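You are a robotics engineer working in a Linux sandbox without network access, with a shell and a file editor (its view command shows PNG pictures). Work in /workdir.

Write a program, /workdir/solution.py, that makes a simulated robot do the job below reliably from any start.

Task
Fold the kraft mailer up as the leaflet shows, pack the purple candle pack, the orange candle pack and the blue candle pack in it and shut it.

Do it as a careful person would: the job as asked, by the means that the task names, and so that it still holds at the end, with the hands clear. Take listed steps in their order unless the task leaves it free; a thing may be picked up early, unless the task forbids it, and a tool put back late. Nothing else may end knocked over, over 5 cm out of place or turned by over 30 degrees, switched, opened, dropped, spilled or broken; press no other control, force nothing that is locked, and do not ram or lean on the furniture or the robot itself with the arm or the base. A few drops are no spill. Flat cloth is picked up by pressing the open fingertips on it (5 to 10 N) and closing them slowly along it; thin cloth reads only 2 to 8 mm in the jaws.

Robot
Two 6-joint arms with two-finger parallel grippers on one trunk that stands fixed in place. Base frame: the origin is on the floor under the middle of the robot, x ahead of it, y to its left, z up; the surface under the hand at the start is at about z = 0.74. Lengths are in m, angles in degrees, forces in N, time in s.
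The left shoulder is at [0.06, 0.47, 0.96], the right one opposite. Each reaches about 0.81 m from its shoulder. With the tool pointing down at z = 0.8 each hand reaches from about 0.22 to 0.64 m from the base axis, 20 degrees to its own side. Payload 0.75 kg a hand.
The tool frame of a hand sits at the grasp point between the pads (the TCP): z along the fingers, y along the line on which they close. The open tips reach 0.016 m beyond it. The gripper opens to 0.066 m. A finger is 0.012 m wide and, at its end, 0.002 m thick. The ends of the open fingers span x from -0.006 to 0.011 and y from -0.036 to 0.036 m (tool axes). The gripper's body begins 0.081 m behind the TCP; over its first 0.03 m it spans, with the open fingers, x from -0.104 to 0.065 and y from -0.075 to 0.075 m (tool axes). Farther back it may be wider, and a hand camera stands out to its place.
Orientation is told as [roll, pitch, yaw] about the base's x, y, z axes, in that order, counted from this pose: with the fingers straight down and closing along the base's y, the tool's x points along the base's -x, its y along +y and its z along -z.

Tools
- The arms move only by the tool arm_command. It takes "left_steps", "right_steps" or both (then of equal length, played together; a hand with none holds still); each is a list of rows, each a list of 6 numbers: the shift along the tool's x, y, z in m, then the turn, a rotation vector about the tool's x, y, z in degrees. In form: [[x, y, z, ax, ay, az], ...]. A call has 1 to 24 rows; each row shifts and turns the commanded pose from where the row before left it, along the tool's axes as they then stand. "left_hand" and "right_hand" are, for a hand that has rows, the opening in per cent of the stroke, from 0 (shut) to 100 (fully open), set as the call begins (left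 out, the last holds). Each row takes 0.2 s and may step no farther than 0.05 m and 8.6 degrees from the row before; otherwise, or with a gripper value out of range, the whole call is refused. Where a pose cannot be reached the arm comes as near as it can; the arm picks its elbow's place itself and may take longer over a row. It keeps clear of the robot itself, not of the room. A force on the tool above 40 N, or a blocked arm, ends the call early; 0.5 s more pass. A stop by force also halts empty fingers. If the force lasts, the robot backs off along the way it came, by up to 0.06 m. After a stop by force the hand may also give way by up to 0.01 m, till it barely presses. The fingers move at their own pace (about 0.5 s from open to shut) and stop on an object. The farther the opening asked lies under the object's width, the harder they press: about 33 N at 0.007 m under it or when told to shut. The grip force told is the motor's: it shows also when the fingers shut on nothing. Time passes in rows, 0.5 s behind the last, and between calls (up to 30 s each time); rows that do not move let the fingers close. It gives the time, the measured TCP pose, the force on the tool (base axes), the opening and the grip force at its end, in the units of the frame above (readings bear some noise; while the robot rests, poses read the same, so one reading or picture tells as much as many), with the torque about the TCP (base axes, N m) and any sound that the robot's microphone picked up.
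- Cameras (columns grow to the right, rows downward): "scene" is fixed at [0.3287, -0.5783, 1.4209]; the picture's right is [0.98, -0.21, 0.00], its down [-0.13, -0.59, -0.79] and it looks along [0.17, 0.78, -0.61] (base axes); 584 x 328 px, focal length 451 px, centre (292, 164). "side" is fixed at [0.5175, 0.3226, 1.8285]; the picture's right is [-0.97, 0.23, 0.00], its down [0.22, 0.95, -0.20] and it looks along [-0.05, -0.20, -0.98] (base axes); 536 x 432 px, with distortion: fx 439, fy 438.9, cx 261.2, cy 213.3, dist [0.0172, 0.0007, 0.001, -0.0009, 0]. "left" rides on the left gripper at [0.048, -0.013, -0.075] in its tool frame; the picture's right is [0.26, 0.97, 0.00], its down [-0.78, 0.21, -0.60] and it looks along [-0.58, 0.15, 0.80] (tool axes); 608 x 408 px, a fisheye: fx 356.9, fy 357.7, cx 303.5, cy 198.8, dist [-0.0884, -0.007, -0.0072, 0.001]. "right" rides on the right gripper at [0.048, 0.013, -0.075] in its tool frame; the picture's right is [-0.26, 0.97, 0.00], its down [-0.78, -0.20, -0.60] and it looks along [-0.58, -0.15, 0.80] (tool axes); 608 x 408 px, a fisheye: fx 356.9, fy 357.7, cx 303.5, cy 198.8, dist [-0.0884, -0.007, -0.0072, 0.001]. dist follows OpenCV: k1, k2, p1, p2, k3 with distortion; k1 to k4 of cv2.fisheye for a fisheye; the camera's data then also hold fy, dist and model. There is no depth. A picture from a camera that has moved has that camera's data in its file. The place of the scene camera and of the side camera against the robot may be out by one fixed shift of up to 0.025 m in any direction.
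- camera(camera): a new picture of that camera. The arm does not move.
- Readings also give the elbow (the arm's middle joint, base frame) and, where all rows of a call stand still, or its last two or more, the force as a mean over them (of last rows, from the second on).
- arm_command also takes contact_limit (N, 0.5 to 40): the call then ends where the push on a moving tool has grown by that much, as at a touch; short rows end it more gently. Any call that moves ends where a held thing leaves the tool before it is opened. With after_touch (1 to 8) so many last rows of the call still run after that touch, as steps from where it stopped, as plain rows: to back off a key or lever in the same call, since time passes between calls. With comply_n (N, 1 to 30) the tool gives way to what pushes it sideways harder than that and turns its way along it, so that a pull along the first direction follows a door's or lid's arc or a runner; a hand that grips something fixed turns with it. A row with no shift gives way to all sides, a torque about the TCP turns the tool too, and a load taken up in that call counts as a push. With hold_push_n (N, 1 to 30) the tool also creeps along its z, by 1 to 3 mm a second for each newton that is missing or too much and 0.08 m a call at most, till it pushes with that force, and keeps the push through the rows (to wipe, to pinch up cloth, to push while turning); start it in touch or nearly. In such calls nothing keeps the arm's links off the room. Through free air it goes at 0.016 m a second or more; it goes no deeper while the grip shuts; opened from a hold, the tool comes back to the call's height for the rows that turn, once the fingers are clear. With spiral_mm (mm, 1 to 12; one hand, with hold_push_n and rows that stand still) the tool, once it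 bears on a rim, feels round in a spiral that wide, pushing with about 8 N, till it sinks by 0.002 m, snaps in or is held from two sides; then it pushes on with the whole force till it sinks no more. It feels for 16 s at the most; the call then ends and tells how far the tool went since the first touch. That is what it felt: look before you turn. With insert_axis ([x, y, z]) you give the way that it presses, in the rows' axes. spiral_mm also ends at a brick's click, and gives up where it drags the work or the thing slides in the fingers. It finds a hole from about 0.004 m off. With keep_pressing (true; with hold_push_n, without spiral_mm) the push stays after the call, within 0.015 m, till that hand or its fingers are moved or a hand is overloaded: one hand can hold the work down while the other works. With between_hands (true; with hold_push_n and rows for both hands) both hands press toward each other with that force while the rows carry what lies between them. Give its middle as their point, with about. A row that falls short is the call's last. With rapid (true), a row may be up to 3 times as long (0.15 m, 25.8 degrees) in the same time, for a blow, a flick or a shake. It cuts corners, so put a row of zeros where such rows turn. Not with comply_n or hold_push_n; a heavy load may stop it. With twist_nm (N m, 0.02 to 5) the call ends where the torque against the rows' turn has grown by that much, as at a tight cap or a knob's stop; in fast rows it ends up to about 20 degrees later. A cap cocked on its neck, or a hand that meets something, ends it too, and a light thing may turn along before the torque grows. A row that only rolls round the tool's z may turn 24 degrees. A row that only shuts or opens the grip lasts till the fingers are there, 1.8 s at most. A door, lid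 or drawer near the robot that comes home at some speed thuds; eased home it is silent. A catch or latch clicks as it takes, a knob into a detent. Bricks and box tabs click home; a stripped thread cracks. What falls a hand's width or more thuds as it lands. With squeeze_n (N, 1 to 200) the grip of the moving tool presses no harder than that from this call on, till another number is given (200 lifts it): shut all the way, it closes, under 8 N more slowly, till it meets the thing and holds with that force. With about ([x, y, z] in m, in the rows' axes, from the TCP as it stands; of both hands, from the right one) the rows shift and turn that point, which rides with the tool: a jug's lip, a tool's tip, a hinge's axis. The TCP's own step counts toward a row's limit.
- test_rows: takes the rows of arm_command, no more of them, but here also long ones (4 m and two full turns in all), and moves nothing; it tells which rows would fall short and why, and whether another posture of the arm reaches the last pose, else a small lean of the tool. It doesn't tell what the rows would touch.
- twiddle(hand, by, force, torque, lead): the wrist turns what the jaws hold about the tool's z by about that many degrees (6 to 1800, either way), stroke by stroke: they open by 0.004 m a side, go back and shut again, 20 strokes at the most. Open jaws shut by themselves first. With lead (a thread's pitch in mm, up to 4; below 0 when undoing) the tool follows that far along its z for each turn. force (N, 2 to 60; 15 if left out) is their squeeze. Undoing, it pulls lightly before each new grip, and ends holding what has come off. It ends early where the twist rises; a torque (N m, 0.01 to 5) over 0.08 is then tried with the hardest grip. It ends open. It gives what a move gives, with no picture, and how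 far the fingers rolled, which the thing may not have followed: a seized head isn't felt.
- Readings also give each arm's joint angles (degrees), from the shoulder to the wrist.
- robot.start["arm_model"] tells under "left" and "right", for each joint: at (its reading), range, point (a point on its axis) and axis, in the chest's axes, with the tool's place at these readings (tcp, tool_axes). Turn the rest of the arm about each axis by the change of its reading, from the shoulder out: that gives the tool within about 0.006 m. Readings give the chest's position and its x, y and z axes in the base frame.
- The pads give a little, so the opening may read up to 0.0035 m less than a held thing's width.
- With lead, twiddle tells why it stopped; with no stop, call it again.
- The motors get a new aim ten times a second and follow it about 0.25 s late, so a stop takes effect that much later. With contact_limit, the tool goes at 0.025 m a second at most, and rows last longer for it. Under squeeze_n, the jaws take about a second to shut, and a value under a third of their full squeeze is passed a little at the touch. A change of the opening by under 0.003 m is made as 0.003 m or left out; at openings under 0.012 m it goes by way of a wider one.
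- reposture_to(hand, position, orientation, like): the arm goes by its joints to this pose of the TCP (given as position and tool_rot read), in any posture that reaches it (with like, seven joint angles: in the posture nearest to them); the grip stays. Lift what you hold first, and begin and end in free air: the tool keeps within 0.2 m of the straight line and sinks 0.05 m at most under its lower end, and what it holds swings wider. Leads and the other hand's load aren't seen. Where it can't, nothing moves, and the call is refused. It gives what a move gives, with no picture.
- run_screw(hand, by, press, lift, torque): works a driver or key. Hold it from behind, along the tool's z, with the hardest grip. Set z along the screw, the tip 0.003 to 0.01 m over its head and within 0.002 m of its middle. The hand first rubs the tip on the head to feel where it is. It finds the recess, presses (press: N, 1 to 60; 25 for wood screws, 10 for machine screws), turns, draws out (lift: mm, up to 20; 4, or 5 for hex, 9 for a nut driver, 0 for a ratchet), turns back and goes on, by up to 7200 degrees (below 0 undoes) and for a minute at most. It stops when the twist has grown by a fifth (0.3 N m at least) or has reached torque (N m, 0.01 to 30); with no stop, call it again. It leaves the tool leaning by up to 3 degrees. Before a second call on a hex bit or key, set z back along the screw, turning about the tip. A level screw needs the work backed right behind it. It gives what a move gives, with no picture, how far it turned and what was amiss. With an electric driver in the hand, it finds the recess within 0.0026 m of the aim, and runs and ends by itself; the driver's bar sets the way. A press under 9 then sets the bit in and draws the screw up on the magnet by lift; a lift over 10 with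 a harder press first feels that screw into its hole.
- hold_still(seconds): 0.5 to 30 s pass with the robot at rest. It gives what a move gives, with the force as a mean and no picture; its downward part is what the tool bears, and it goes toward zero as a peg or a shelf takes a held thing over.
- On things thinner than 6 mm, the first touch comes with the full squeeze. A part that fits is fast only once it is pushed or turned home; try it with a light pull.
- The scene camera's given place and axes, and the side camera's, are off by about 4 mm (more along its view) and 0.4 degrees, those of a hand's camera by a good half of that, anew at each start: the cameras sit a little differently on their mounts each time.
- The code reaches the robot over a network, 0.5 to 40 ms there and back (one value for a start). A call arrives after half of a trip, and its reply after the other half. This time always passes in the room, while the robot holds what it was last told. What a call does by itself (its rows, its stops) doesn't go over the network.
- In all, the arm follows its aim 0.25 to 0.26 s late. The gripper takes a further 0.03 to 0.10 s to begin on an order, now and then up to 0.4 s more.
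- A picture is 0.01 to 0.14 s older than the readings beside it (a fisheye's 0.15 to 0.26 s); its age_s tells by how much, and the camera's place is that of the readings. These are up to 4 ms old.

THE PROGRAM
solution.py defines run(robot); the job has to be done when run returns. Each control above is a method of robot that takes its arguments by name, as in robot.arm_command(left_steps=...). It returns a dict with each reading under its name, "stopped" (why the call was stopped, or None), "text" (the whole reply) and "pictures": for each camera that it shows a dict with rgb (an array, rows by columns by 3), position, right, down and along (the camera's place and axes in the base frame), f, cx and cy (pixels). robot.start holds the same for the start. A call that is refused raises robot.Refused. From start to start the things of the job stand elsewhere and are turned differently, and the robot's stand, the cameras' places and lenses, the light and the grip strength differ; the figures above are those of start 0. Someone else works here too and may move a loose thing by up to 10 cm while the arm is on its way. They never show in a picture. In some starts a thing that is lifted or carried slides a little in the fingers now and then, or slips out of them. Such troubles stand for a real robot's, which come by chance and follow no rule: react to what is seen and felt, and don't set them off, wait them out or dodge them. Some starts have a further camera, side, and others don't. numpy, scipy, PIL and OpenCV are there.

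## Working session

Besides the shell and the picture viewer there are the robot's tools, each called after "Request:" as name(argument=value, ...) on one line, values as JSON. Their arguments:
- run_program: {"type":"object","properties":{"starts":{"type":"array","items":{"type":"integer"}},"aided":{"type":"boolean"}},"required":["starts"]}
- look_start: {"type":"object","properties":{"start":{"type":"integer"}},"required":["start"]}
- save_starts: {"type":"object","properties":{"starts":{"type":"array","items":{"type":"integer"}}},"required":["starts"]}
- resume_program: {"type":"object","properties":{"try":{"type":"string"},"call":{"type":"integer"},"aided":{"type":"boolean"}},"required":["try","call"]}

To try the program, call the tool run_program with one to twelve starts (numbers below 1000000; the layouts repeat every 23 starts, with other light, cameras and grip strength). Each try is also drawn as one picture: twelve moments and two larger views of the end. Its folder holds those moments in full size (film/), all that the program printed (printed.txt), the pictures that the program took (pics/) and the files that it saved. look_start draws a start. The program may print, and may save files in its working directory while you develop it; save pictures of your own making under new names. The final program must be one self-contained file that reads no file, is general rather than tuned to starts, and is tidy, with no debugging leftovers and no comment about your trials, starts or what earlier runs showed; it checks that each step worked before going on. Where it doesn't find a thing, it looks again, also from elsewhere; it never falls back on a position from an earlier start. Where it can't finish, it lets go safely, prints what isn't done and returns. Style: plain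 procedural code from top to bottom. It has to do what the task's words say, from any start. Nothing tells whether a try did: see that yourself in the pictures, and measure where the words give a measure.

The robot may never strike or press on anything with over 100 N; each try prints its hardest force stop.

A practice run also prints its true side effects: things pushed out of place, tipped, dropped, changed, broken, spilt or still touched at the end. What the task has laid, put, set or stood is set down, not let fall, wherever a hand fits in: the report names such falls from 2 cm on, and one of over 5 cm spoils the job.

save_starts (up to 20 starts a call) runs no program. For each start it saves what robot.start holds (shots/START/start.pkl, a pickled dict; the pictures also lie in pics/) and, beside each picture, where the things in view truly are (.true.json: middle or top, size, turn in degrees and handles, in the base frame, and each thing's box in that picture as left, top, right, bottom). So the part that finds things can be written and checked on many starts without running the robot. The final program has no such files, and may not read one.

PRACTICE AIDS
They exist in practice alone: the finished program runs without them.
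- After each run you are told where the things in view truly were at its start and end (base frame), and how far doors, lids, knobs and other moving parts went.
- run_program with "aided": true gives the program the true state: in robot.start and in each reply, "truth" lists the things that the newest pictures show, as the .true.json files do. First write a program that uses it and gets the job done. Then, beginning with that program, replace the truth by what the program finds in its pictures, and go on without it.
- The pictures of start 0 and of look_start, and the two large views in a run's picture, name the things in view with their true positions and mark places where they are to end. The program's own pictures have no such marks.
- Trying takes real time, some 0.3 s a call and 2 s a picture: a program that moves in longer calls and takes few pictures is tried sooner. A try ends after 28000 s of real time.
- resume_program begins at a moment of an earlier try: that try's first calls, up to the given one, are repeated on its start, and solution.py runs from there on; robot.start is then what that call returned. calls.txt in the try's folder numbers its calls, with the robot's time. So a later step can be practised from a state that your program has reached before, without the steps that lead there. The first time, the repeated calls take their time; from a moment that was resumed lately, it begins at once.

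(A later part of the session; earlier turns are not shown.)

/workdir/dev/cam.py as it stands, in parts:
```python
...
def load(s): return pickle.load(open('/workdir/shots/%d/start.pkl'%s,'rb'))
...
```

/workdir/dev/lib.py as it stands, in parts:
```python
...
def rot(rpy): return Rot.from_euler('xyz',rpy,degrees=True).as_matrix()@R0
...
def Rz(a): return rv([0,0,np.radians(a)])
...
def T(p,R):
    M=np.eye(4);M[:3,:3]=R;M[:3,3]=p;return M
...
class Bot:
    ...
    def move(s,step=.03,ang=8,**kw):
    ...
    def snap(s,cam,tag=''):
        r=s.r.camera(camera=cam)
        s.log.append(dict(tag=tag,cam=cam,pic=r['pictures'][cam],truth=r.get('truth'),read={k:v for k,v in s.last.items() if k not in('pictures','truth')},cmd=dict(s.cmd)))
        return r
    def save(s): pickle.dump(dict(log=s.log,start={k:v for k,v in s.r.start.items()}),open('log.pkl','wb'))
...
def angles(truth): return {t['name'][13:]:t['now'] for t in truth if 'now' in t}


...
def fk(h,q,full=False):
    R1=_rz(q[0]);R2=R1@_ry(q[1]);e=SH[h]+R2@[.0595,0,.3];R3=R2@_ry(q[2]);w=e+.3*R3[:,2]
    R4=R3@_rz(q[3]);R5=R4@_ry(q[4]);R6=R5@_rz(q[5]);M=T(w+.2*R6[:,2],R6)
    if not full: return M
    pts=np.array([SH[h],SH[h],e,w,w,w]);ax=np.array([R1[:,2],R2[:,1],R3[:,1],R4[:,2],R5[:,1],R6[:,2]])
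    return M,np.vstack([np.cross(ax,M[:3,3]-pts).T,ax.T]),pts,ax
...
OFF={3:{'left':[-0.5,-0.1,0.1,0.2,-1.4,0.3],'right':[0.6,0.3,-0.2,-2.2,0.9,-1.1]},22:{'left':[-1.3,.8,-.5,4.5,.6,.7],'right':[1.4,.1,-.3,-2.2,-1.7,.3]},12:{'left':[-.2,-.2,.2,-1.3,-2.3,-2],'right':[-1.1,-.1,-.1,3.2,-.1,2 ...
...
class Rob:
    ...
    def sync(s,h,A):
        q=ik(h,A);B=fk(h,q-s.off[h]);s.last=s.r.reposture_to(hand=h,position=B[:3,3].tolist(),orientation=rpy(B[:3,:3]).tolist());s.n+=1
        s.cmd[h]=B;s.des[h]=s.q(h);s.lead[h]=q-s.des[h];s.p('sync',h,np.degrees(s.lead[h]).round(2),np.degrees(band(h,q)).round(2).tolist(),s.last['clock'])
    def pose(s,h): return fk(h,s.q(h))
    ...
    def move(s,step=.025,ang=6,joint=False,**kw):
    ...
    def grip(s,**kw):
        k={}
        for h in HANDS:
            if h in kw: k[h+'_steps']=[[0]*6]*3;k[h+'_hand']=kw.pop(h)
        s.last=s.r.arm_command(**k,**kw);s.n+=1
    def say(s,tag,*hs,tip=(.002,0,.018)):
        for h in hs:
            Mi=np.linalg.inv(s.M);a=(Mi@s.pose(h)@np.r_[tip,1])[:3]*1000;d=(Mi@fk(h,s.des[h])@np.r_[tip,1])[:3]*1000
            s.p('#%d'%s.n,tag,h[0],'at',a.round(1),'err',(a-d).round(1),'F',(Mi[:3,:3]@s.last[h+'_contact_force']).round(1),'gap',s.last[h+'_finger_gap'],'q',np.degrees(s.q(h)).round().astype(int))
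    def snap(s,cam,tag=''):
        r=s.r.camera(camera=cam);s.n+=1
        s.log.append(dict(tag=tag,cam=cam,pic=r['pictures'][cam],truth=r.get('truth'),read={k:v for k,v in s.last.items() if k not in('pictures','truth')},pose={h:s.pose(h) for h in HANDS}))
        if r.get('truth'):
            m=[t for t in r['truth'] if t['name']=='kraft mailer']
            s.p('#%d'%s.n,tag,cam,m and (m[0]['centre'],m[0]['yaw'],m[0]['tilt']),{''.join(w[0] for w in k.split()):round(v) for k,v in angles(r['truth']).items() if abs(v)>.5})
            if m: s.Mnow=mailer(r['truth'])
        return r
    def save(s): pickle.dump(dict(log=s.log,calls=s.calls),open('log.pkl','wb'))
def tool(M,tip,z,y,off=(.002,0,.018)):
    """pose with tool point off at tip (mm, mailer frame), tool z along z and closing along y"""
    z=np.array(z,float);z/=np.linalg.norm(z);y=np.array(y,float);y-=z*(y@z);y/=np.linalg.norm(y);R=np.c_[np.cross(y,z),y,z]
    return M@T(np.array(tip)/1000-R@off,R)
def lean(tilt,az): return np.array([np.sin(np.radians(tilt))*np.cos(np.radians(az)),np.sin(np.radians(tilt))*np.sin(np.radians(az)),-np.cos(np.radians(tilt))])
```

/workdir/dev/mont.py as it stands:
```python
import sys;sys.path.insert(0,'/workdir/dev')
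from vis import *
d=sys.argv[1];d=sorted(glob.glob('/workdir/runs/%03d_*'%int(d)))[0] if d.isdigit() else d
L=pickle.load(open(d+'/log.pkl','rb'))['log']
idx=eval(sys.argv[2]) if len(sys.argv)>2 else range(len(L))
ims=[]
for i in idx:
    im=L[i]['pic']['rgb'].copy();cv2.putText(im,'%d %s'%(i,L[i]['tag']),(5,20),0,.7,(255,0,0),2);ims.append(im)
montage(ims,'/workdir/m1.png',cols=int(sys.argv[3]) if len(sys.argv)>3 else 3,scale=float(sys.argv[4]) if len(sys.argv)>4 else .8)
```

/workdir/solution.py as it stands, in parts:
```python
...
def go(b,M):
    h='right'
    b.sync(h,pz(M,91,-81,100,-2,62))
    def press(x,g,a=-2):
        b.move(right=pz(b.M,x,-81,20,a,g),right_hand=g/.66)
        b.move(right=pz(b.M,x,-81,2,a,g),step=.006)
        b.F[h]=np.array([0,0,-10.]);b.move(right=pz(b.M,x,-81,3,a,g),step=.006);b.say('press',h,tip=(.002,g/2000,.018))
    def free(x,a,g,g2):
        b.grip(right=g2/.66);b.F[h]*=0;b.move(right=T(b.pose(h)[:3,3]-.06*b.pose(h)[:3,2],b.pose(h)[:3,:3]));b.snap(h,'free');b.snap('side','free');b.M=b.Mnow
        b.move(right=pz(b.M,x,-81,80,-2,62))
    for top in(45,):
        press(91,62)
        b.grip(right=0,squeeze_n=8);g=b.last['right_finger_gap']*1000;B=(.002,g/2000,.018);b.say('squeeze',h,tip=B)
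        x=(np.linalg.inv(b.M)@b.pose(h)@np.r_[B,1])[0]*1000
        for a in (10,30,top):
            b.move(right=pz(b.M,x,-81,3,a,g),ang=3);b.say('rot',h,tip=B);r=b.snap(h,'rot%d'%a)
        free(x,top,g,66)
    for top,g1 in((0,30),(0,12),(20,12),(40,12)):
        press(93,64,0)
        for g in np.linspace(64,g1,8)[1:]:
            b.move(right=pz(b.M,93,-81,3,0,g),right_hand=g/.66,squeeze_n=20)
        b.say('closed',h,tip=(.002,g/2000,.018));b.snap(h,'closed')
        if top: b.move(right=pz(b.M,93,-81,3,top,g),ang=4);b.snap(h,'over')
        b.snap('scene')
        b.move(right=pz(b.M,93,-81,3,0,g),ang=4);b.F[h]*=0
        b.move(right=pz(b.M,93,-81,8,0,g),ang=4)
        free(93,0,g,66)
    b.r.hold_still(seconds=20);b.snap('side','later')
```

Request:
run_program(starts=[3], aided=true)

```text
start 3: the program ran to its end; ended at 113 s after 98 calls; force stops 3, the hardest at 47 N; side effects: none; picture: runs/013_start3/film.png
truly, at the start (base frame, m): kraft mailer middle [0.362, 0.038, 0.741], turned -51.0 degrees; candle pack middle [0.321, -0.263, 0.787], turned -179.0 degrees; kraft mailer inside top [0.365, 0.041, 0.743], turned -51.0 degrees; candle pack middle [0.322, -0.327, 0.787], turned -179.0 degrees; candle pack middle [0.324, -0.391, 0.787], turned -179.0 degrees; kraft mailer front wall middle [0.295, -0.016, 0.741], turned to 0.0 degrees (shut 90.0, open 0.0); order rack middle [0.322, -0.327, 0.756], turned -179.0 degrees; kraft mailer left front ear middle [0.218, 0.08, 0.741], turned to -0.0 degrees (shut 90.0, open 0.0); kraft mailer right front ear middle [0.374, -0.112, 0.741], turned to -0.0 degrees (shut 90.0, open 0.0); kraft mailer left outer wall middle [0.277, 0.144, 0.741], turned to -0.0 degrees (shut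 90.0, open 0.0); red t-shirt middle [0.67, -0.457, 0.767], its own corners (two of the hem, then the upper outer ends) [[0.644, -0.534, 0.745], [0.567, -0.38, 0.745], [0.695, -0.393, 0.745], [0.683, -0.478, 0.745]], the middle of its top edge [0.697, -0.39, 0.746], 19% lying open; kraft mailer right outer wall middle [0.448, -0.067, 0.741], turned to -0.0 degrees (shut 90.0, open 0.0); kraft mailer back wall middle [0.43, 0.093, 0.741], turned to -0.0 degrees (shut 90.0, open 0.0); kraft mailer left wall top middle [0.254, 0.171, 0.741], turned to -0.0 degrees (shut 90.0, open 0.0); plastic tray middle [0.65, -0.47, 0.758], turned -90.0 degrees; kraft mailer left back ear middle [0.35, 0.188, 0.741], turned to 0.0 degrees (shut 90.0, open 0.0)
truly, at the end (base frame, m): kraft mailer middle [0.363, 0.1, 0.742], turned -61.0 degrees; candle pack middle [0.321, -0.263, 0.787], turned -179.0 degrees; kraft mailer inside top [0.367, 0.102, 0.743], turned -61.0 degrees; candle pack middle [0.322, -0.327, 0.787], turned -179.0 degrees; candle pack middle [0.324, -0.391, 0.787], turned -179.0 degrees; kraft mailer right front ear middle [0.348, -0.049, 0.743], turned to 4.1 degrees (shut 90.0, open 0.0); kraft mailer right wall top middle [0.445, -0.05, 0.742], turned to 0.1 degrees (shut 90.0, open 0.0); kraft mailer right inner wall middle [0.462, -0.081, 0.742], turned to 0.1 degrees (shut 90.0, open 0.0); kraft mailer right outer wall middle [0.428, -0.019, 0.742], turned to 0.0 degrees (shut 90.0, open 0.0); kraft mailer right back ear middle [0.497, 0.033, 0.742], turned to 0.2 degrees (shut 90.0, open 0.0); kraft mailer front wall middle [0.287, 0.059, 0.742], turned to 0.0 degrees (shut 90.0, open 0.0); order rack middle [0.322, -0.327, 0.756], turned -179.0 degrees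; kraft mailer back wall middle [0.439, 0.142, 0.742], turned to -0.0 degrees (shut 90.0, open 0.0); kraft mailer right lid wing middle [0.569, 0.081, 0.742], turned to 0.2 degrees (shut 90.0, open 0.0); kraft mailer left front ear middle [0.229, 0.168, 0.742], turned to 1.1 degrees (shut 90.0, open 0.0); kraft mailer lid middle [0.514, 0.183, 0.742], turned to 0.0 degrees (shut 90.0, open 0.0)
truly, parts that move: kraft mailer front wall turns from 90 (shut) to 0 (open) degrees: 0 at the start, -0.4 to 0.4 on the way, 0 at the end; kraft mailer left front ear turns from 90 (shut) to 0 (open) degrees: -0 at the start, -0 to 1.2 on the way, 1.1 at the end; kraft mailer right front ear turns from 90 (shut) to 0 (open) degrees: -0 at the start, -0.1 to 13.3 on the way, 4.1 at the end; kraft mailer left outer wall turns from 90 (shut) to 0 (open) degrees: -0 at the start, -0 to 0.4 on the way, -0 at the end; kraft mailer right outer wall turns from 90 (shut) to 0 (open) degrees: -0 at the start, -0 to 0.6 on the way, 0 at the end; kraft mailer back wall turns from 90 (shut) to 0 (open) degrees: -0 at the start, -0 to 0.6 on the way, -0 at the end; kraft mailer left wall top turns from 90 (shut) to 0 (open) degrees: -0 at the start, -0 to -0 on the way, -0 at the end; kraft mailer left back ear turns from 90 (shut) to 0 (open) degrees: 0 at the start, 0 to 0 on the way, 0 at the end
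```

```bash
cd /workdir; cat $(ls -d runs/* | tail -1)/out.txt
```

```text
sync right [-0.03 -0.41 -1.17  0.02 -0.04 -0.05] [[-0.23, -2.17, -0.74, -0.1, -0.04, -0.33], [0.23, -0.76, 0.0, 0.01, 0.06, 0.34]] 1.5
#4 press r at [ 92.  -83.    0.6] err [ 1.  -2.  -2.4] F [-0.2  3.5  7.4] gap 0.062 q [48 42 86  3 52  7]
#5 squeeze r at [ 93.9 -83.3   0.8] err [-0.4 -2.3 -2. ] F [-0.1 -2.7  7.5] gap 0.0554 q [48 42 86  3 52  7]
#6 rot r at [ 94.3 -82.8   1.1] err [ 0.4 -1.8 -1.9] F [ 2.2 -8.6 11.5] gap 0.0538 q [ 53  43  83 -11  57  21]
#7 rot10 right ([0.363, 0.037, 0.742], -51.0, 0) {'rfe': 13}
   !! None ['the right forearm leant on something, up to 5 N']
#8 rot r at [ 94.5 -83.7  -2.1] err [ 0.6 -2.7 -5.1] F [ 3.5 -7.2  7.6] gap 0.0353 q [ 61  49  75 -28  71  36]
#9 rot30 right ([0.363, 0.034, 0.742], -51.0, 0) {'rfe': 5}
#10 rot r at [ 94.4 -89.3  -9.6] err [  0.5  -8.3 -12.6] F [ 5.  -9.6  4. ] gap 0.0 q [ 66  57  67 -38  84  41]
#11 rot45 right ([0.363, 0.028, 0.742], -50.0, 0) {'rfe': 5}
#14 free right ([0.346, 0.054, 0.742], -50.0, 0) {'rfe': 5}
#15 free side ([0.346, 0.054, 0.742], -50.0, 0) {'rfe': 5}
   !! stopped in row 1 (right hand): the force on the tool passed its limit at 42 N (the readings are from after the stop); the commanded pose is now the measured one ['stopped in row 1 (right hand): the force on the tool passed its limit at 42 N (the readings are from after the stop); the commanded pose is now the measured one']
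#19 press r at [123.2 -74.5   4.2] err [0. 0. 0.] F [ 1.9 -4.   2.9] gap 0.065 q [ 66  54  71 -44  81  44]
#26 closed r at [127.2 -75.5   3.8] err [34.2  5.5  0.8] F [  6.1 -10.5   6.9] gap 0.03 q [ 66  55  70 -40  78  43]
#27 closed right ([0.349, 0.05, 0.742], -47.0, 0) {}
#28  scene ([0.349, 0.05, 0.742], -47.0, 0) {}
#33 free right ([0.347, 0.057, 0.742], -49.0, 0) {'rfe': 4}
#34 free side ([0.347, 0.057, 0.742], -49.0, 0) {'rfe': 4}
#38 press r at [115.5 -64.5   3.1] err [22.5 16.5  0.1] F [-15.2   3.7  33.6] gap 0.0634 q [ 66  54  71 -45  76  44]
#45 closed r at [128.  -63.6   2.5] err [35.  17.4 -0.5] F [ -1.6 -14.5  34.7] gap 0.0092 q [ 67  57  68 -45  77  45]
#46 closed right ([0.361, 0.046, 0.742], -46.0, 0) {}
#47  scene ([0.361, 0.046, 0.742], -46.0, 0) {}
#52 free right ([0.377, 0.053, 0.742], -49.0, 0) {'rfe': 6, 'row': 1, 'lfe': 1}
#53 free side ([0.377, 0.053, 0.742], -49.0, 0) {'rfe': 6, 'row': 1, 'lfe': 1}
#57 press r at [151.3 -64.8   2.9] err [58.3 16.2 -0.1] F [-11.    2.   24.3] gap 0.062 q [ 62  57  69 -53  78  46]
#64 closed r at [165.4 -66.    3.9] err [72.4 15.   0.9] F [ -0.2 -15.2  31.4] gap 0.0122 q [ 62  61  66 -53  79  46]
#65 closed right ([0.389, 0.038, 0.742], -47.0, 0) {'lfe': 1}
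   !! stopped in row 2 (right hand): the force on the tool passed its limit at 40 N (the readings are from after the stop); the commanded pose is now the measured one ['stopped in row 2 (right hand): the force on the tool passed its limit at 40 N (the readings are from after the stop); the commanded pose is now the measured one']
#67 over right ([0.392, 0.04, 0.742], -47.0, 0) {'rfe': 2, 'lfe': 1}
#68  scene ([0.392, 0.04, 0.742], -47.0, 0) {'rfe': 2, 'lfe': 1}
#73 free right ([0.369, 0.071, 0.742], -56.0, 0) {'rfe': 4, 'lfe': 1}
#74 free side ([0.369, 0.071, 0.742], -56.0, 0) {'rfe': 4, 'lfe': 1}
#78 press r at [ 92.1 -83.6   6.1] err [-0.9 -2.6  3.1] F [0.2 0.8 3.4] gap 0.0657 q [51 44 80  1 56 17]
#85 closed r at [ 96.  -85.1   1.3] err [ 3.  -4.1 -1.7] F [  4.7 -11.    2.2] gap 0.0132 q [54 46 77  0 57 20]
#86 closed right ([0.363, 0.1, 0.742], -61.0, 0) {'lfe': 1}
#88 over right ([0.363, 0.1, 0.742], -61.0, 0) {'lfe': 1}
#89  scene ([0.363, 0.1, 0.742], -61.0, 0) {'lfe': 1}
#94 free right ([0.363, 0.1, 0.742], -61.0, 0) {'rfe': 4, 'lfe': 1}
#95 free side ([0.363, 0.1, 0.742], -61.0, 0) {'rfe': 4, 'lfe': 1}
#97 later side ([0.363, 0.1, 0.742], -61.0, 0) {'rfe': 4, 'lfe': 1}
```

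View /workdir/runs/013_start3/film.png

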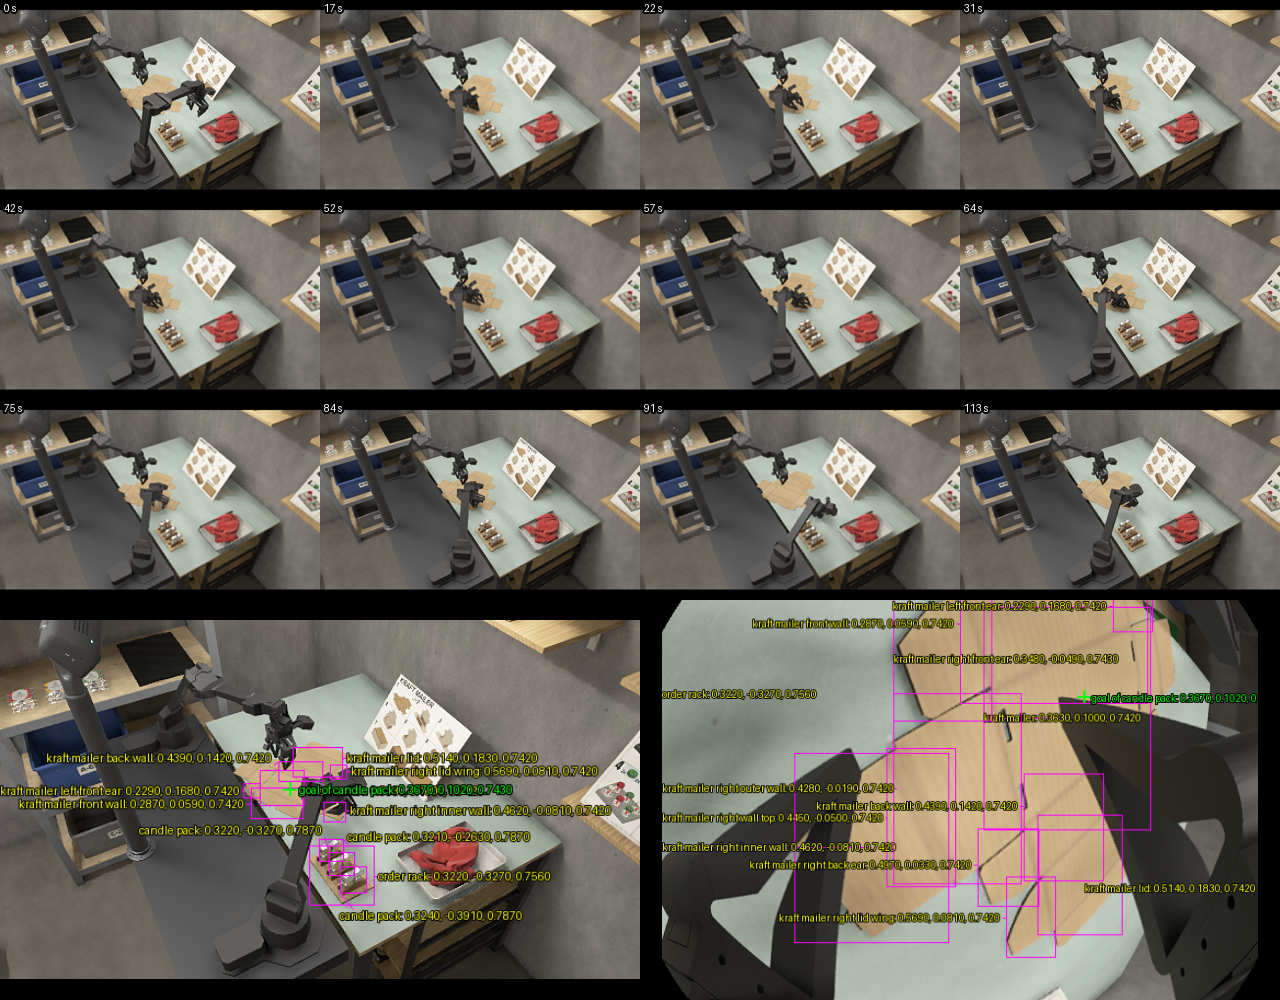

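```bash
cd /workdir; python3 -c "
import sys;sys.path.insert(0,'dev')
from cam import *
import pickle
for s in range(23):
    d=load(s);print(s,d['left_position'],d['right_position'],list(d['pictures']))
"
```

```text
0 [0.3553, 0.2203, 0.9748] [0.2839, -0.048, 1.0372] ['scene', 'right', 'left', 'side']
1 [0.323, 0.1443, 1.0323] [0.3258, -0.136, 1.0534] ['scene', 'right', 'left', 'side']
2 [0.2802, 0.0721, 1.0464] [0.4033, -0.3391, 0.9861] ['scene', 'right', 'left', 'side']
3 [0.2888, -0.0016, 0.9973] [0.4478, -0.3856, 0.9715] ['scene', 'right', 'left', 'side']
4 [0.3602, 0.2731, 1.051] [0.2764, -0.0832, 1.0419] ['scene', 'right', 'left', 'side']
5 [0.3428, 0.2399, 1.0438] [0.344, -0.074, 0.9998] ['scene', 'right', 'left', 'side']
6 [0.3269, 0.1345, 1.0059] [0.2631, -0.1198, 1.0735] ['scene', 'right', 'left', 'side']
7 [0.3315, 0.1243, 1.0288] [0.3337, -0.1142, 1.0215] ['scene', 'right', 'left', 'side']
8 [0.3625, 0.2084, 1.0256] [0.2753, -0.0868, 1.0496] ['scene', 'right', 'left', 'side']
9 [0.3538, 0.2227, 1.0569] [0.3419, -0.0819, 0.9872] ['scene', 'right', 'left', 'side']
10 [0.3917, 0.2328, 0.9763] [0.3315, -0.1205, 1.0023] ['scene', 'right', 'left', 'side']
11 [0.3202, 0.1505, 1.0456] [0.2779, -0.0763, 1.0449] ['scene', 'right', 'left', 'side']
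12 [0.3285, 0.1313, 1.0083] [0.3729, -0.187, 0.9657] ['scene', 'right', 'left', 'side']
13 [0.3189, 0.153, 1.0269] [0.3867, -0.1541, 0.9701] ['scene', 'right', 'left', 'side']
14 [0.3515, 0.2272, 1.0382] [0.3423, -0.0822, 1.0109] ['scene', 'right', 'left', 'side']
15 [0.315, 0.1613, 1.0401] [0.327, -0.1326, 1.0139] ['scene', 'right', 'left', 'side']
16 [0.3471, 0.0633, 1.0273] [0.4556, -0.3441, 0.9923] ['scene', 'right', 'left', 'side']
17 [0.3255, 0.1382, 1.0566] [0.3399, -0.0903, 0.9663] ['scene', 'right', 'left', 'side']
18 [0.3971, 0.2483, 1.0021] [0.3441, -0.0746, 0.9967] ['scene', 'right', 'left', 'side']
19 [0.3789, 0.2763, 1.0726] [0.2785, -0.0781, 1.0643] ['scene', 'right', 'left', 'side']
20 [0.3649, 0.2025, 0.9748] [0.3476, -0.0498, 0.9954] ['scene', 'right', 'left', 'side']
21 [0.3851, 0.2685, 1.0261] [0.348, -0.0478, 0.9639] ['scene', 'right', 'left', 'side']
22 [0.3514, 0.0321, 0.9925] [0.3455, -0.3607, 0.9805] ['scene', 'right', 'left', 'side']
```

```bash
cd /workdir; python3 - <<'E'
s=open('solution.py').read()
s=s.replace("    h='right'\n","    h='right'\n    b.sync('left',T([.36,.36,.95],rot([0,0,-20])))\n")
open('solution.py','w').write(s)
E
```

```text
(no output)
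```

Request:
run_program(starts=[3], aided=true)

```text
start 3: the program crashed; ended at 84 s after 87 calls; force stops 0; side effects: mailer right front ear is still touched; picture: runs/014_start3/film.png
truly, at the start (base frame, m): kraft mailer middle [0.362, 0.038, 0.741], turned -51.0 degrees; candle pack middle [0.321, -0.263, 0.787], turned -179.0 degrees; kraft mailer inside top [0.365, 0.041, 0.743], turned -51.0 degrees; candle pack middle [0.322, -0.327, 0.787], turned -179.0 degrees; candle pack middle [0.324, -0.391, 0.787], turned -179.0 degrees; kraft mailer front wall middle [0.295, -0.016, 0.741], turned to 0.0 degrees (shut 90.0, open 0.0); order rack middle [0.322, -0.327, 0.756], turned -179.0 degrees; kraft mailer left front ear middle [0.218, 0.08, 0.741], turned to -0.0 degrees (shut 90.0, open 0.0); kraft mailer right front ear middle [0.374, -0.112, 0.741], turned to -0.0 degrees (shut 90.0, open 0.0); kraft mailer left outer wall middle [0.277, 0.144, 0.741], turned to -0.0 degrees (shut 90.0, open 0.0); red t-shirt middle [0.67, -0.457, 0.767], its own corners (two of the hem, then the upper outer ends) [[0.644, -0.534, 0.745], [0.567, -0.38, 0.745], [0.695, -0.393, 0.745], [0.683, -0.478, 0.745]], the middle of its top edge [0.697, -0.39, 0.746], 19% lying open; kraft mailer right outer wall middle [0.448, -0.067, 0.741], turned to -0.0 degrees (shut 90.0, open 0.0); kraft mailer back wall middle [0.43, 0.093, 0.741], turned to -0.0 degrees (shut 90.0, open 0.0); kraft mailer left wall top middle [0.254, 0.171, 0.741], turned to -0.0 degrees (shut 90.0, open 0.0); plastic tray middle [0.65, -0.47, 0.758], turned -90.0 degrees; kraft mailer left back ear middle [0.35, 0.188, 0.741], turned to 0.0 degrees (shut 90.0, open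 0.0)
truly, at the end (base frame, m): kraft mailer middle [0.348, 0.139, 0.742], turned -65.0 degrees; candle pack middle [0.321, -0.263, 0.787], turned -179.0 degrees; kraft mailer inside top [0.351, 0.14, 0.743], turned -65.0 degrees; candle pack middle [0.322, -0.327, 0.787], turned -179.0 degrees; candle pack middle [0.324, -0.391, 0.787], turned -179.0 degrees; kraft mailer right front ear middle [0.323, -0.009, 0.745], turned to 8.6 degrees (shut 90.0, open 0.0); kraft mailer right outer wall middle [0.405, 0.015, 0.742], turned to 0.0 degrees (shut 90.0, open 0.0); kraft mailer right wall top middle [0.42, -0.017, 0.742], turned to -0.0 degrees (shut 90.0, open 0.0); kraft mailer right inner wall middle [0.435, -0.049, 0.742], turned to 0.0 degrees (shut 90.0, open 0.0); kraft mailer front wall middle [0.27, 0.102, 0.742], turned to -0.0 degrees (shut 90.0, open 0.0); kraft mailer right back ear middle [0.477, 0.062, 0.742], turned to 0.0 degrees (shut 90.0, open 0.0); kraft mailer back wall middle [0.426, 0.175, 0.742], turned to -0.0 degrees (shut 90.0, open 0.0); kraft mailer left back ear middle [0.373, 0.287, 0.742], turned to 0.0 degrees (shut 90.0, open 0.0); kraft mailer left inner wall middle [0.261, 0.326, 0.742], turned to 0.0 degrees (shut 90.0, open 0.0); kraft mailer left wall top middle [0.276, 0.294, 0.742], turned to 0.0 degrees (shut 90.0, open 0.0); kraft mailer left lid wing middle [0.455, 0.316, 0.742], turned to 0.0 degrees (shut 90.0, open 0.0)
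truly, parts that move: kraft mailer front wall turns from 90 (shut) to 0 (open) degrees: 0 at the start, 0 to 0 on the way, -0 at the end; kraft mailer left front ear turns from 90 (shut) to 0 (open) degrees: -0 at the start, -0 to -0 on the way, 0 at the end; kraft mailer right front ear turns from 90 (shut) to 0 (open) degrees: -0 at the start, -0 to 27.9 on the way, 8.6 at the end; kraft mailer left outer wall turns from 90 (shut) to 0 (open) degrees: -0 at the start, -0 to -0 on the way, 0 at the end; kraft mailer right outer wall turns from 90 (shut) to 0 (open) degrees: -0 at the start, -0 to 0.1 on the way, 0 at the end; kraft mailer back wall turns from 90 (shut) to 0 (open) degrees: -0 at the start, -0 to -0 on the way, -0 at the end; kraft mailer left wall top turns from 90 (shut) to 0 (open) degrees: -0 at the start, -0 to -0 on the way, 0 at the end; kraft mailer left back ear turns from 90 (shut) to 0 (open) degrees: 0 at the start, 0 to 0 on the way, 0 at the end
Traceback (most recent call last):
  File "solution.py", line 5, in run
    try: go(b,M)
         ~~^^^^^
  File "solution.py", line 32, in go
    if top: b.move(right=pz(b.M,93,-81,3,top,g),ang=4);b.snap(h,'over')
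            ~~~~~~^^^^^^^^^^^^^^^^^^^^^^^^^^^^^^^^^^^^
  File "/workdir/dev/lib.py", line 133, in move
    if not ok(qb[h],2): s.p('NOT OK',h,None if qb[h] is None else np.degrees(qb[h]).round());raise RuntimeError('reach')
                                                                                             ^^^^^^^^^^^^^^^^^^^^^^^^^^^
RuntimeError: reach
```

```bash
cd /workdir; cat $(ls -d runs/* | tail -1)/out.txt
```

```text
sync left [ 0.24 -1.36  0.22  0.05 -0.36  0.25] [[-0.23, -1.42, -0.76, -0.1, -0.03, -0.34], [0.23, -0.69, -0.01, 0.0, 0.06, 0.34]] 2.2
sync right [-0.09 -0.33 -1.27  0.12 -0.01 -0.26] [[-0.23, -2.17, -0.74, -0.1, -0.04, -0.33], [0.23, -0.76, 0.0, 0.01, 0.06, 0.34]] 3.6
#5 press r at [ 93.5 -82.8   0.9] err [ 2.5 -1.8 -2.1] F [-1.2  3.6  8.4] gap 0.062 q [48 42 86  2 52  7]
#6 squeeze r at [ 95.9 -83.2   0.8] err [ 0.7 -2.2 -2.1] F [-0.6 -2.6  7.9] gap 0.0535 q [48 42 86  3 52  7]
#7 rot r at [ 96.7 -82.3   1.3] err [ 0.7 -1.3 -1.7] F [ 1.5 -7.7 11.8] gap 0.0518 q [ 53  43  83 -11  57  21]
#8 rot10 right ([0.363, 0.037, 0.742], -51.0, 0) {'rfe': 13}
#9 rot r at [ 93.8 -83.6  -2.4] err [-2.2 -2.6 -5.4] F [ 2.1 -6.1  6.6] gap 0.0333 q [ 61  49  76 -29  70  36]
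#10 rot30 right ([0.362, 0.036, 0.742], -51.0, 0) {'rfe': 4}
#11 rot r at [ 97.7 -90.1  -9.5] err [  1.7  -9.1 -12.5] F [  5.  -10.1   3.8] gap 0.0 q [ 66  57  68 -38  83  41]
#12 rot45 right ([0.362, 0.029, 0.742], -50.0, 0) {'rfe': 4}
#15 free right ([0.363, 0.039, 0.742], -51.0, 0) {'rfe': 4}
#16 free side ([0.363, 0.039, 0.742], -51.0, 0) {'rfe': 4}
#20 press r at [ 94.8 -82.8   0.7] err [ 1.8 -1.8 -2.3] F [-0.6  5.9  9.4] gap 0.0657 q [48 42 86  0 53 10]
#27 closed r at [108.1 -82.8   1. ] err [15.1 -1.8 -2. ] F [ 5.5 -6.9 12.3] gap 0.0469 q [49 43 85  0 54 11]
#28 closed right ([0.364, 0.04, 0.742], -52.0, 0) {'rfe': 5}
#29  scene ([0.364, 0.04, 0.742], -52.0, 0) {'rfe': 5}
#34 free right ([0.359, 0.057, 0.742], -55.0, 0) {'rfe': 6}
#35 free side ([0.359, 0.057, 0.742], -55.0, 0) {'rfe': 6}
#39 press r at [ 95.1 -82.    1. ] err [ 2.1 -1.  -2. ] F [0.3 2.7 7.4] gap 0.066 q [51 43 84  0 53 16]
#46 closed r at [111.6 -78.4   2.9] err [18.6  2.6 -0.1] F [ 7.7 -9.3 13.1] gap 0.0347 q [52 44 82 -1 55 19]
#47 closed right ([0.358, 0.069, 0.742], -56.0, 0) {'rfe': 7}
#48  scene ([0.358, 0.069, 0.742], -56.0, 0) {'rfe': 7}
#53 free right ([0.353, 0.086, 0.742], -60.0, 0) {'rfe': 7}
#54 free side ([0.353, 0.086, 0.742], -60.0, 0) {'rfe': 7}
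#58 press r at [ 95.9 -81.3   1.1] err [ 2.9 -0.3 -1.9] F [0.6 2.7 7.7] gap 0.0657 q [55 45 80  0 55 25]
#65 closed r at [108.5 -75.5   3.4] err [15.5  5.5  0.4] F [ 8.2 -7.8 14.2] gap 0.0356 q [56 46 77  0 58 27]
#66 closed right ([0.353, 0.102, 0.742], -61.0, 0) {'rfe': 9}
#68 over right ([0.354, 0.103, 0.742], -61.0, 0) {'rfe': 28}
#69  scene ([0.354, 0.103, 0.742], -61.0, 0) {'rfe': 28}
#74 free right ([0.345, 0.12, 0.742], -64.0, 0) {'rfe': 6}
#75 free side ([0.345, 0.12, 0.742], -64.0, 0) {'rfe': 6}
#79 press r at [ 93.8 -82.3   1.6] err [ 0.8 -1.3 -1.4] F [ 0.1 -0.6 10.1] gap 0.066 q [59 48 74  0 58 33]
#86 closed r at [106.8 -74.6   3.6] err [13.8  6.4  0.6] F [10.4 -9.2 14.5] gap 0.0356 q [60 50 68  0 62 35]
#87 closed right ([0.348, 0.139, 0.742], -65.0, 0) {'rfe': 9}
NOT OK right None
```

```bash
cd /workdir; cat >> dev/lib.py <<'E'

def parts(g):
    """boxes (lo, hi) in mm in the tool frame"""
    P=[((-22,-76,-102),(20,76,-72)),((-35,-45,-135),(25,45,-100)),((-106,-23,-140),(-55,23,-88)),((-60,-25,-140),(-20,25,-104)),((17,-28,-100),(66,28,-70)),((-25,-35,-225),(25,35,-135))]
    for s in(1,-1):
        for z0 in np.arange(-72,18,10):
            d=min(68,18-z0);y=sorted([s*(g/2+.09*max(0,8-z0)),s*(g/2+2+.37*d)])
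            P.append(((-3-.42*d,y[0],z0),(7+.28*d,y[1],z0+10)))
    return np.array(P,float)/1000
def cloud(h,q,g):
    M,J,pts,ax=fk(h,q,True);P=[]
    for lo,hi in parts(g):
        n=np.ceil((hi-lo)/.012).astype(int)+1
        P.append(np.stack(np.meshgrid(*[np.linspace(lo[i],hi[i],n[i]) for i in range(3)]),-1).reshape(-1,3))
    P=np.vstack(P)@M[:3,:3].T+M[:3,3];u=(pts[3]-pts[2])/.3;a=ax[4];c=np.cross(u,a)
    F=[pts[3]-u*t+a*i+c*j for t in np.arange(0,.3,.015) for i in(-.033,0,.033) for j in(-.024,0,.024)]
    return np.vstack([P,F])
def apart(ql,gl,qr,gr):
    from scipy.spatial import cKDTree
    return 1000*cKDTree(cloud('left',ql,gl)).query(cloud('right',qr,gr))[0].min()
E
cat > solution.py <<'E'
import sys; sys.path.insert(0,'/workdir/dev')
from lib import *
def run(robot):
    M=T([.362,.038,.74],Rz(-51));b=Rob(robot,OFF[3],M)
    try: go(b,M)
    finally: b.save()
def pz(M,x,y,z,a,g,s=-1):
    return tool(M,(x,y,z),lean(a,0),s*lean(a+90,0),(.002,-s*g/2000,.018))
def go(b,M):
    h='right'
    b.sync('left',T([.36,.36,.95],rot([0,0,-20])))
    b.sync(h,pz(M,91,-81,100,-2,62))
    def press(x,g,a=-2):
        b.move(right=pz(b.M,x,-81,20,a,g),right_hand=g/.66)
        b.move(right=pz(b.M,x,-81,2,a,g),step=.006)
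        b.F[h]=np.array([0,0,-16.]);b.move(right=pz(b.M,x,-81,3,a,g),step=.006);b.say('press',h,tip=(.002,g/2000,.018))
    def free(x,a,g,g2):
        b.grip(right=g2/.66);b.F[h]*=0;b.move(right=T(b.pose(h)[:3,3]+[0,0,.004],b.pose(h)[:3,:3]));b.move(right=T(b.pose(h)[:3,3]-.06*b.pose(h)[:3,2],b.pose(h)[:3,:3]));b.snap(h,'free');b.M=b.Mnow
        b.move(right=pz(b.M,x,-81,80,-2,62))
    for top in(55,):
        press(88,65)
        b.grip(right=0,squeeze_n=4);b.grip(right=0);g=b.last['right_finger_gap']*1000;B=(.002,g/2000,.018);b.say('squeeze',h,tip=B)
        x=(np.linalg.inv(b.M)@b.pose(h)@np.r_[B,1])[0]*1000
        for a in (10,20,30,40,50,top):
            b.move(right=pz(b.M,x,-81,3,a,g),ang=3);g=b.last['right_finger_gap']*1000;B=(.002,g/2000,.018);b.say('rot',h,tip=B);r=b.snap(h,'rot%d'%a)
        b.snap('scene')
        free(x,top,g,66)
    b.r.hold_still(seconds=10);b.snap(h,'later')
    b.move(right=T([.36,-.12,.92],Rz(0)@rot([0,0,0])),joint=True)
    b.move(left=T([.36,.2,.98],rot([-60,0,0])),joint=True);b.snap('left','hand')
    b.move(right=T([.36,-.12,.92],rot([0,0,90])),joint=True);b.snap('left','hand')
E
```

```text
(no output)
```

Request:
run_program(starts=[3], aided=true)

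```text
start 3: the program ran to its end; ended at 49 s after 32 calls; force stops 0; side effects: none; picture: runs/015_start3/film.png
truly, at the start (base frame, m): kraft mailer middle [0.362, 0.038, 0.741], turned -51.0 degrees; candle pack middle [0.321, -0.263, 0.787], turned -179.0 degrees; kraft mailer inside top [0.365, 0.041, 0.743], turned -51.0 degrees; candle pack middle [0.322, -0.327, 0.787], turned -179.0 degrees; candle pack middle [0.324, -0.391, 0.787], turned -179.0 degrees; kraft mailer front wall middle [0.295, -0.016, 0.741], turned to 0.0 degrees (shut 90.0, open 0.0); order rack middle [0.322, -0.327, 0.756], turned -179.0 degrees; kraft mailer left front ear middle [0.218, 0.08, 0.741], turned to -0.0 degrees (shut 90.0, open 0.0); kraft mailer right front ear middle [0.374, -0.112, 0.741], turned to -0.0 degrees (shut 90.0, open 0.0); kraft mailer left outer wall middle [0.277, 0.144, 0.741], turned to -0.0 degrees (shut 90.0, open 0.0); red t-shirt middle [0.67, -0.457, 0.767], its own corners (two of the hem, then the upper outer ends) [[0.644, -0.534, 0.745], [0.567, -0.38, 0.745], [0.695, -0.393, 0.745], [0.683, -0.478, 0.745]], the middle of its top edge [0.697, -0.39, 0.746], 19% lying open; kraft mailer right outer wall middle [0.448, -0.067, 0.741], turned to -0.0 degrees (shut 90.0, open 0.0); kraft mailer back wall middle [0.43, 0.093, 0.741], turned to -0.0 degrees (shut 90.0, open 0.0); kraft mailer left wall top middle [0.254, 0.171, 0.741], turned to -0.0 degrees (shut 90.0, open 0.0); plastic tray middle [0.65, -0.47, 0.758], turned -90.0 degrees; kraft mailer left back ear middle [0.35, 0.188, 0.741], turned to 0.0 degrees (shut 90.0, open 0.0)
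truly, at the end (base frame, m): kraft mailer middle [0.329, 0.081, 0.742], turned -51.0 degrees; candle pack middle [0.321, -0.263, 0.787], turned -179.0 degrees; kraft mailer inside top [0.332, 0.083, 0.743], turned -51.0 degrees; candle pack middle [0.322, -0.327, 0.787], turned -179.0 degrees; candle pack middle [0.324, -0.391, 0.787], turned -179.0 degrees; kraft mailer right front ear middle [0.339, -0.067, 0.752], turned to 26.1 degrees (shut 90.0, open 0.0); kraft mailer right wall top middle [0.437, -0.053, 0.742], turned to 0.2 degrees (shut 90.0, open 0.0); kraft mailer right inner wall middle [0.46, -0.08, 0.743], turned to 0.2 degrees (shut 90.0, open 0.0); kraft mailer right outer wall middle [0.415, -0.025, 0.742], turned to 0.4 degrees (shut 90.0, open 0.0); kraft mailer left back ear middle [0.317, 0.23, 0.742], turned to 0.5 degrees (shut 90.0, open 0.0); kraft mailer back wall middle [0.396, 0.135, 0.742], turned to 0.2 degrees (shut 90.0, open 0.0); kraft mailer front wall middle [0.262, 0.026, 0.742], turned to -0.0 degrees (shut 90.0, open 0.0); kraft mailer left lid wing middle [0.389, 0.279, 0.742], turned to 1.0 degrees (shut 90.0, open 0.0); kraft mailer lid middle [0.462, 0.189, 0.742], turned to -0.4 degrees (shut 90.0, open 0.0); kraft mailer right back ear middle [0.473, 0.038, 0.742], turned to 0.4 degrees (shut 90.0, open 0.0); kraft mailer left outer wall middle [0.243, 0.186, 0.742], turned to 0.0 degrees (shut 90.0, open 0.0)
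truly, parts that move: kraft mailer front wall turns from 90 (shut) to 0 (open) degrees: 0 at the start, -2.3 to 0 on the way, -0 at the end; kraft mailer left front ear turns from 90 (shut) to 0 (open) degrees: -0 at the start, -0.1 to -0 on the way, -0.1 at the end; kraft mailer right front ear turns from 90 (shut) to 0 (open) degrees: -0 at the start, -0 to 57.7 on the way, 26.1 at the end; kraft mailer left outer wall turns from 90 (shut) to 0 (open) degrees: -0 at the start, -0 to -0 on the way, 0 at the end; kraft mailer right outer wall turns from 90 (shut) to 0 (open) degrees: -0 at the start, -0 to 0.4 on the way, 0.4 at the end; kraft mailer back wall turns from 90 (shut) to 0 (open) degrees: -0 at the start, -0 to 0.2 on the way, 0.2 at the end; kraft mailer left wall top turns from 90 (shut) to 0 (open) degrees: -0 at the start, -0 to -0 on the way, 0 at the end; kraft mailer left back ear turns from 90 (shut) to 0 (open) degrees: 0 at the start, 0 to 0.5 on the way, 0.5 at the end
```

```bash
cd /workdir; cat $(ls -d runs/* | tail -1)/out.txt
```

```text
sync left [ 0.44 -1.24  0.06 -0.15 -0.22  0.43] [[-0.23, -1.42, -0.76, -0.1, -0.03, -0.34], [0.23, -0.69, -0.01, 0.0, 0.06, 0.34]] 2.2
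sync right [-0.02 -0.31 -1.27  0.02 -0.01 -0.24] [[-0.23, -2.17, -0.74, -0.1, -0.04, -0.33], [0.23, -0.76, 0.0, 0.01, 0.06, 0.34]] 3.6
#5 press r at [ 89.4 -83.1   0.9] err [ 1.4 -2.1 -2.1] F [ 0.1 -1.5 13.8] gap 0.066 q [48 42 86  3 52  7]
#7 squeeze r at [ 89.6 -83.1   0.5] err [-1.2 -2.1 -2.4] F [ 0.6  2.1 14.5] gap 0.0594 q [48 42 86  3 52  7]
#8 rot r at [ 90.  -82.7   1.2] err [ 0.  -1.7 -1.9] F [ 2.1 -7.4 18.5] gap 0.0587 q [ 53  43  83 -11  57  21]
#9 rot10 right ([0.362, 0.038, 0.742], -51.0, 0) {'rfe': 15}
#10 rot r at [ 90.  -82.4   1.7] err [-0.1 -1.4 -1.5] F [ 0.5 -1.  17.7] gap 0.0578 q [ 58  46  79 -21  64  30]
#11 rot20 right ([0.362, 0.038, 0.742], -51.0, 0) {'rfe': 27}
#12 rot r at [ 92.  -82.4   2.4] err [ 1.  -1.4 -1.3] F [ 3.5 -6.7 17.8] gap 0.0548 q [ 61  49  75 -29  72  36]
#13 rot30 right ([0.362, 0.038, 0.742], -51.0, 0) {'rfe': 37}
#14 rot r at [ 94.5 -82.6   3.2] err [ 3.5 -1.6 -1. ] F [ 4.2 -6.9 19.9] gap 0.0512 q [ 65  54  69 -36  80  40]
#15 rot40 right ([0.362, 0.038, 0.742], -51.0, 0) {'rfe': 47}
#16 rot r at [ 98.2 -82.9   3.9] err [ 7.3 -1.9 -0.6] F [ 4.  -2.6 19.3] gap 0.0472 q [ 68  60  62 -42  89  42]
#17 rot50 right ([0.362, 0.039, 0.742], -51.0, 0) {'rfe': 53}
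#18 rot r at [ 98.  -82.9   4.2] err [ 8.3 -1.9  1.2] F [ 7.4 -9.7 23.9] gap 0.0472 q [ 69  63  59 -45  94  42]
#19 rot55 right ([0.362, 0.039, 0.742], -51.0, 0) {'rfe': 58}
#20  scene ([0.362, 0.039, 0.742], -51.0, 0) {'rfe': 58}
#24 free right ([0.33, 0.078, 0.764], -51.0, 6) {'rfe': 26, 'fw': -2}
#26 later right ([0.329, 0.081, 0.742], -51.0, 0) {'rfe': 26, 'llw': 1}
#29 hand left ([0.329, 0.081, 0.742], -51.0, 0) {'rfe': 26, 'llw': 1}
#31 hand left ([0.329, 0.081, 0.742], -51.0, 0) {'rfe': 26, 'llw': 1}
```

```bash
cd /workdir; sed -n 18,28p runs/015_start3/calls.txt | cut -c1-220; python3 -c "
import pickle
D=pickle.load(open('runs/015_start3/log.pkl','rb'))
for c,r in D['calls'][-8:]: print(r['clock'],r['right_finger_gap'],r['right_gripper_force'],r['right_position'])
print([l['tag'] for l in D['log']])
"; python3 dev/mont.py 15 "[0,3,5,7,9,10]"
```

```text
18 24.1 s arm_command
19 24.1 s camera
20 24.1 s camera
21 25.6 s arm_command
22 26.6 s arm_command
23 27.8 s arm_command
24 27.8 s camera
25 30.4 s arm_command
26 40.9 s hold_still
27 40.9 s camera
28 42.8 s arm_command
23.1 0.0472 3.3 [0.3604, -0.0909, 0.7695]
24.1 0.0472 3.1 [0.3592, -0.0891, 0.7694]
26.6 0.066 0.0 [0.3623, -0.0924, 0.7794]
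27.8 0.066 0.0 [0.3306, -0.0527, 0.8116]
30.4 0.066 0.0 [0.3479, -0.0628, 0.8412]
42.8 0.066 0.1 [0.361, -0.1165, 0.9243]
45.9 0.066 0.1 [0.3605, -0.1175, 0.9244]
49.4 0.066 0.1 [0.3605, -0.1183, 0.9242]
['rot10', 'rot20', 'rot30', 'rot40', 'rot50', 'rot55', '', 'free', 'later', 'hand', 'hand']
```

View /workdir/m1.png

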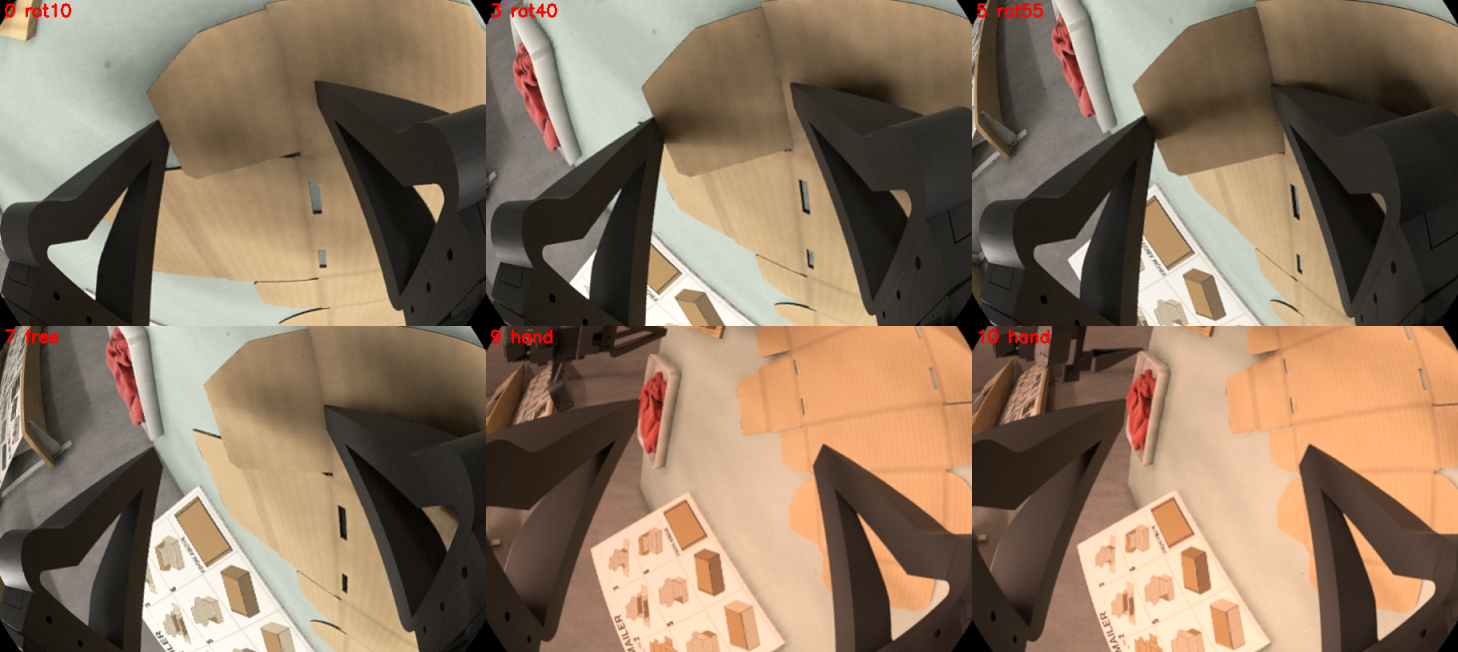

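```bash
cd /workdir; cat > solution.py <<'E'
import sys; sys.path.insert(0,'/workdir/dev')
from lib import *
def run(robot):
    M=T([.362,.038,.74],Rz(-51));b=Rob(robot,OFF[3],M)
    try: go(b,M)
    finally: b.save()
def pz(M,x,y,z,a,g,s=-1):
    return tool(M,(x,y,z),lean(a,0),s*lean(a+90,0),(.002,-s*g/2000,.018))
def on(M,th,r,tilt=None,g=0):
    return pz(M,99.8+r*np.cos(np.radians(th)),-85,1.5+r*np.sin(np.radians(th)),th-90 if tilt is None else tilt,g)
def go(b,M):
    h='right'
    b.sync('left',T([.36,.36,.95],rot([0,0,-20])))
    b.sync(h,pz(M,91,-81,100,-2,62))
    b.move(right=pz(b.M,87,-81,20,-2,66))
    b.move(right=pz(b.M,87,-81,2,-2,66),step=.006)
    b.F[h]=np.array([0,0,-12.]);b.move(right=pz(b.M,87,-81,3,-2,66),step=.006)
    b.grip(right=0,squeeze_n=3);b.grip(right=0);g=b.last['right_finger_gap']*1000;B=(.002,g/2000,.018);b.say('squeeze',h,tip=B)
    x=(np.linalg.inv(b.M)@b.pose(h)@np.r_[B,1])[0]*1000
    for a in (15,30,42):
        b.move(right=pz(b.M,x,-81,3,a,g),ang=3);g=b.last['right_finger_gap']*1000;B=(.002,g/2000,.018);b.say('rot',h,tip=B);r=b.snap(h,'rot%d'%a)
    b.move(right=pz(b.M,x,-81,3,20,g),ang=4)
    b.grip(right=100);b.F[h]*=0;b.move(right=pz(b.M,x,-81,8,20,g));b.move(right=pz(b.M,x,-81,70,0,g));r=b.snap(h,'free');b.M=b.Mnow
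    th=angles(r['truth'])['right front ear']
    b.move(right=pz(b.M,175,-85,50,-55,-60),right_hand=40/.66,joint=True)
    b.move(right=[pz(b.M,165,-85,4,-55,-40),pz(b.M,130,-85,4,-55,-40)]);b.snap(h,'under')
    b.move(right=on(b.M,30,28,-55),right_hand=15/.66);b.grip(right=0,squeeze_n=15);b.snap(h,'pinch')
    for top in(70,90,110,130,146):
        b.grip(right=0,squeeze_n=15)
        b.move(right=[on(b.M,t,28) for t in np.linspace(max(th,35),top,8)],ang=7);b.say('held',h);b.snap(h,'held%d'%top)
        th=max(35,.55*(top-10))
        b.move(right=[on(b.M,t,28) for t in np.linspace(top,th,8)],ang=7)
        b.grip(right=30/.66);r=b.snap(h,'free');b.M=b.Mnow
    b.r.hold_still(seconds=20);b.snap(h,'later');b.snap('scene')
E
```

```text
(no output)
```

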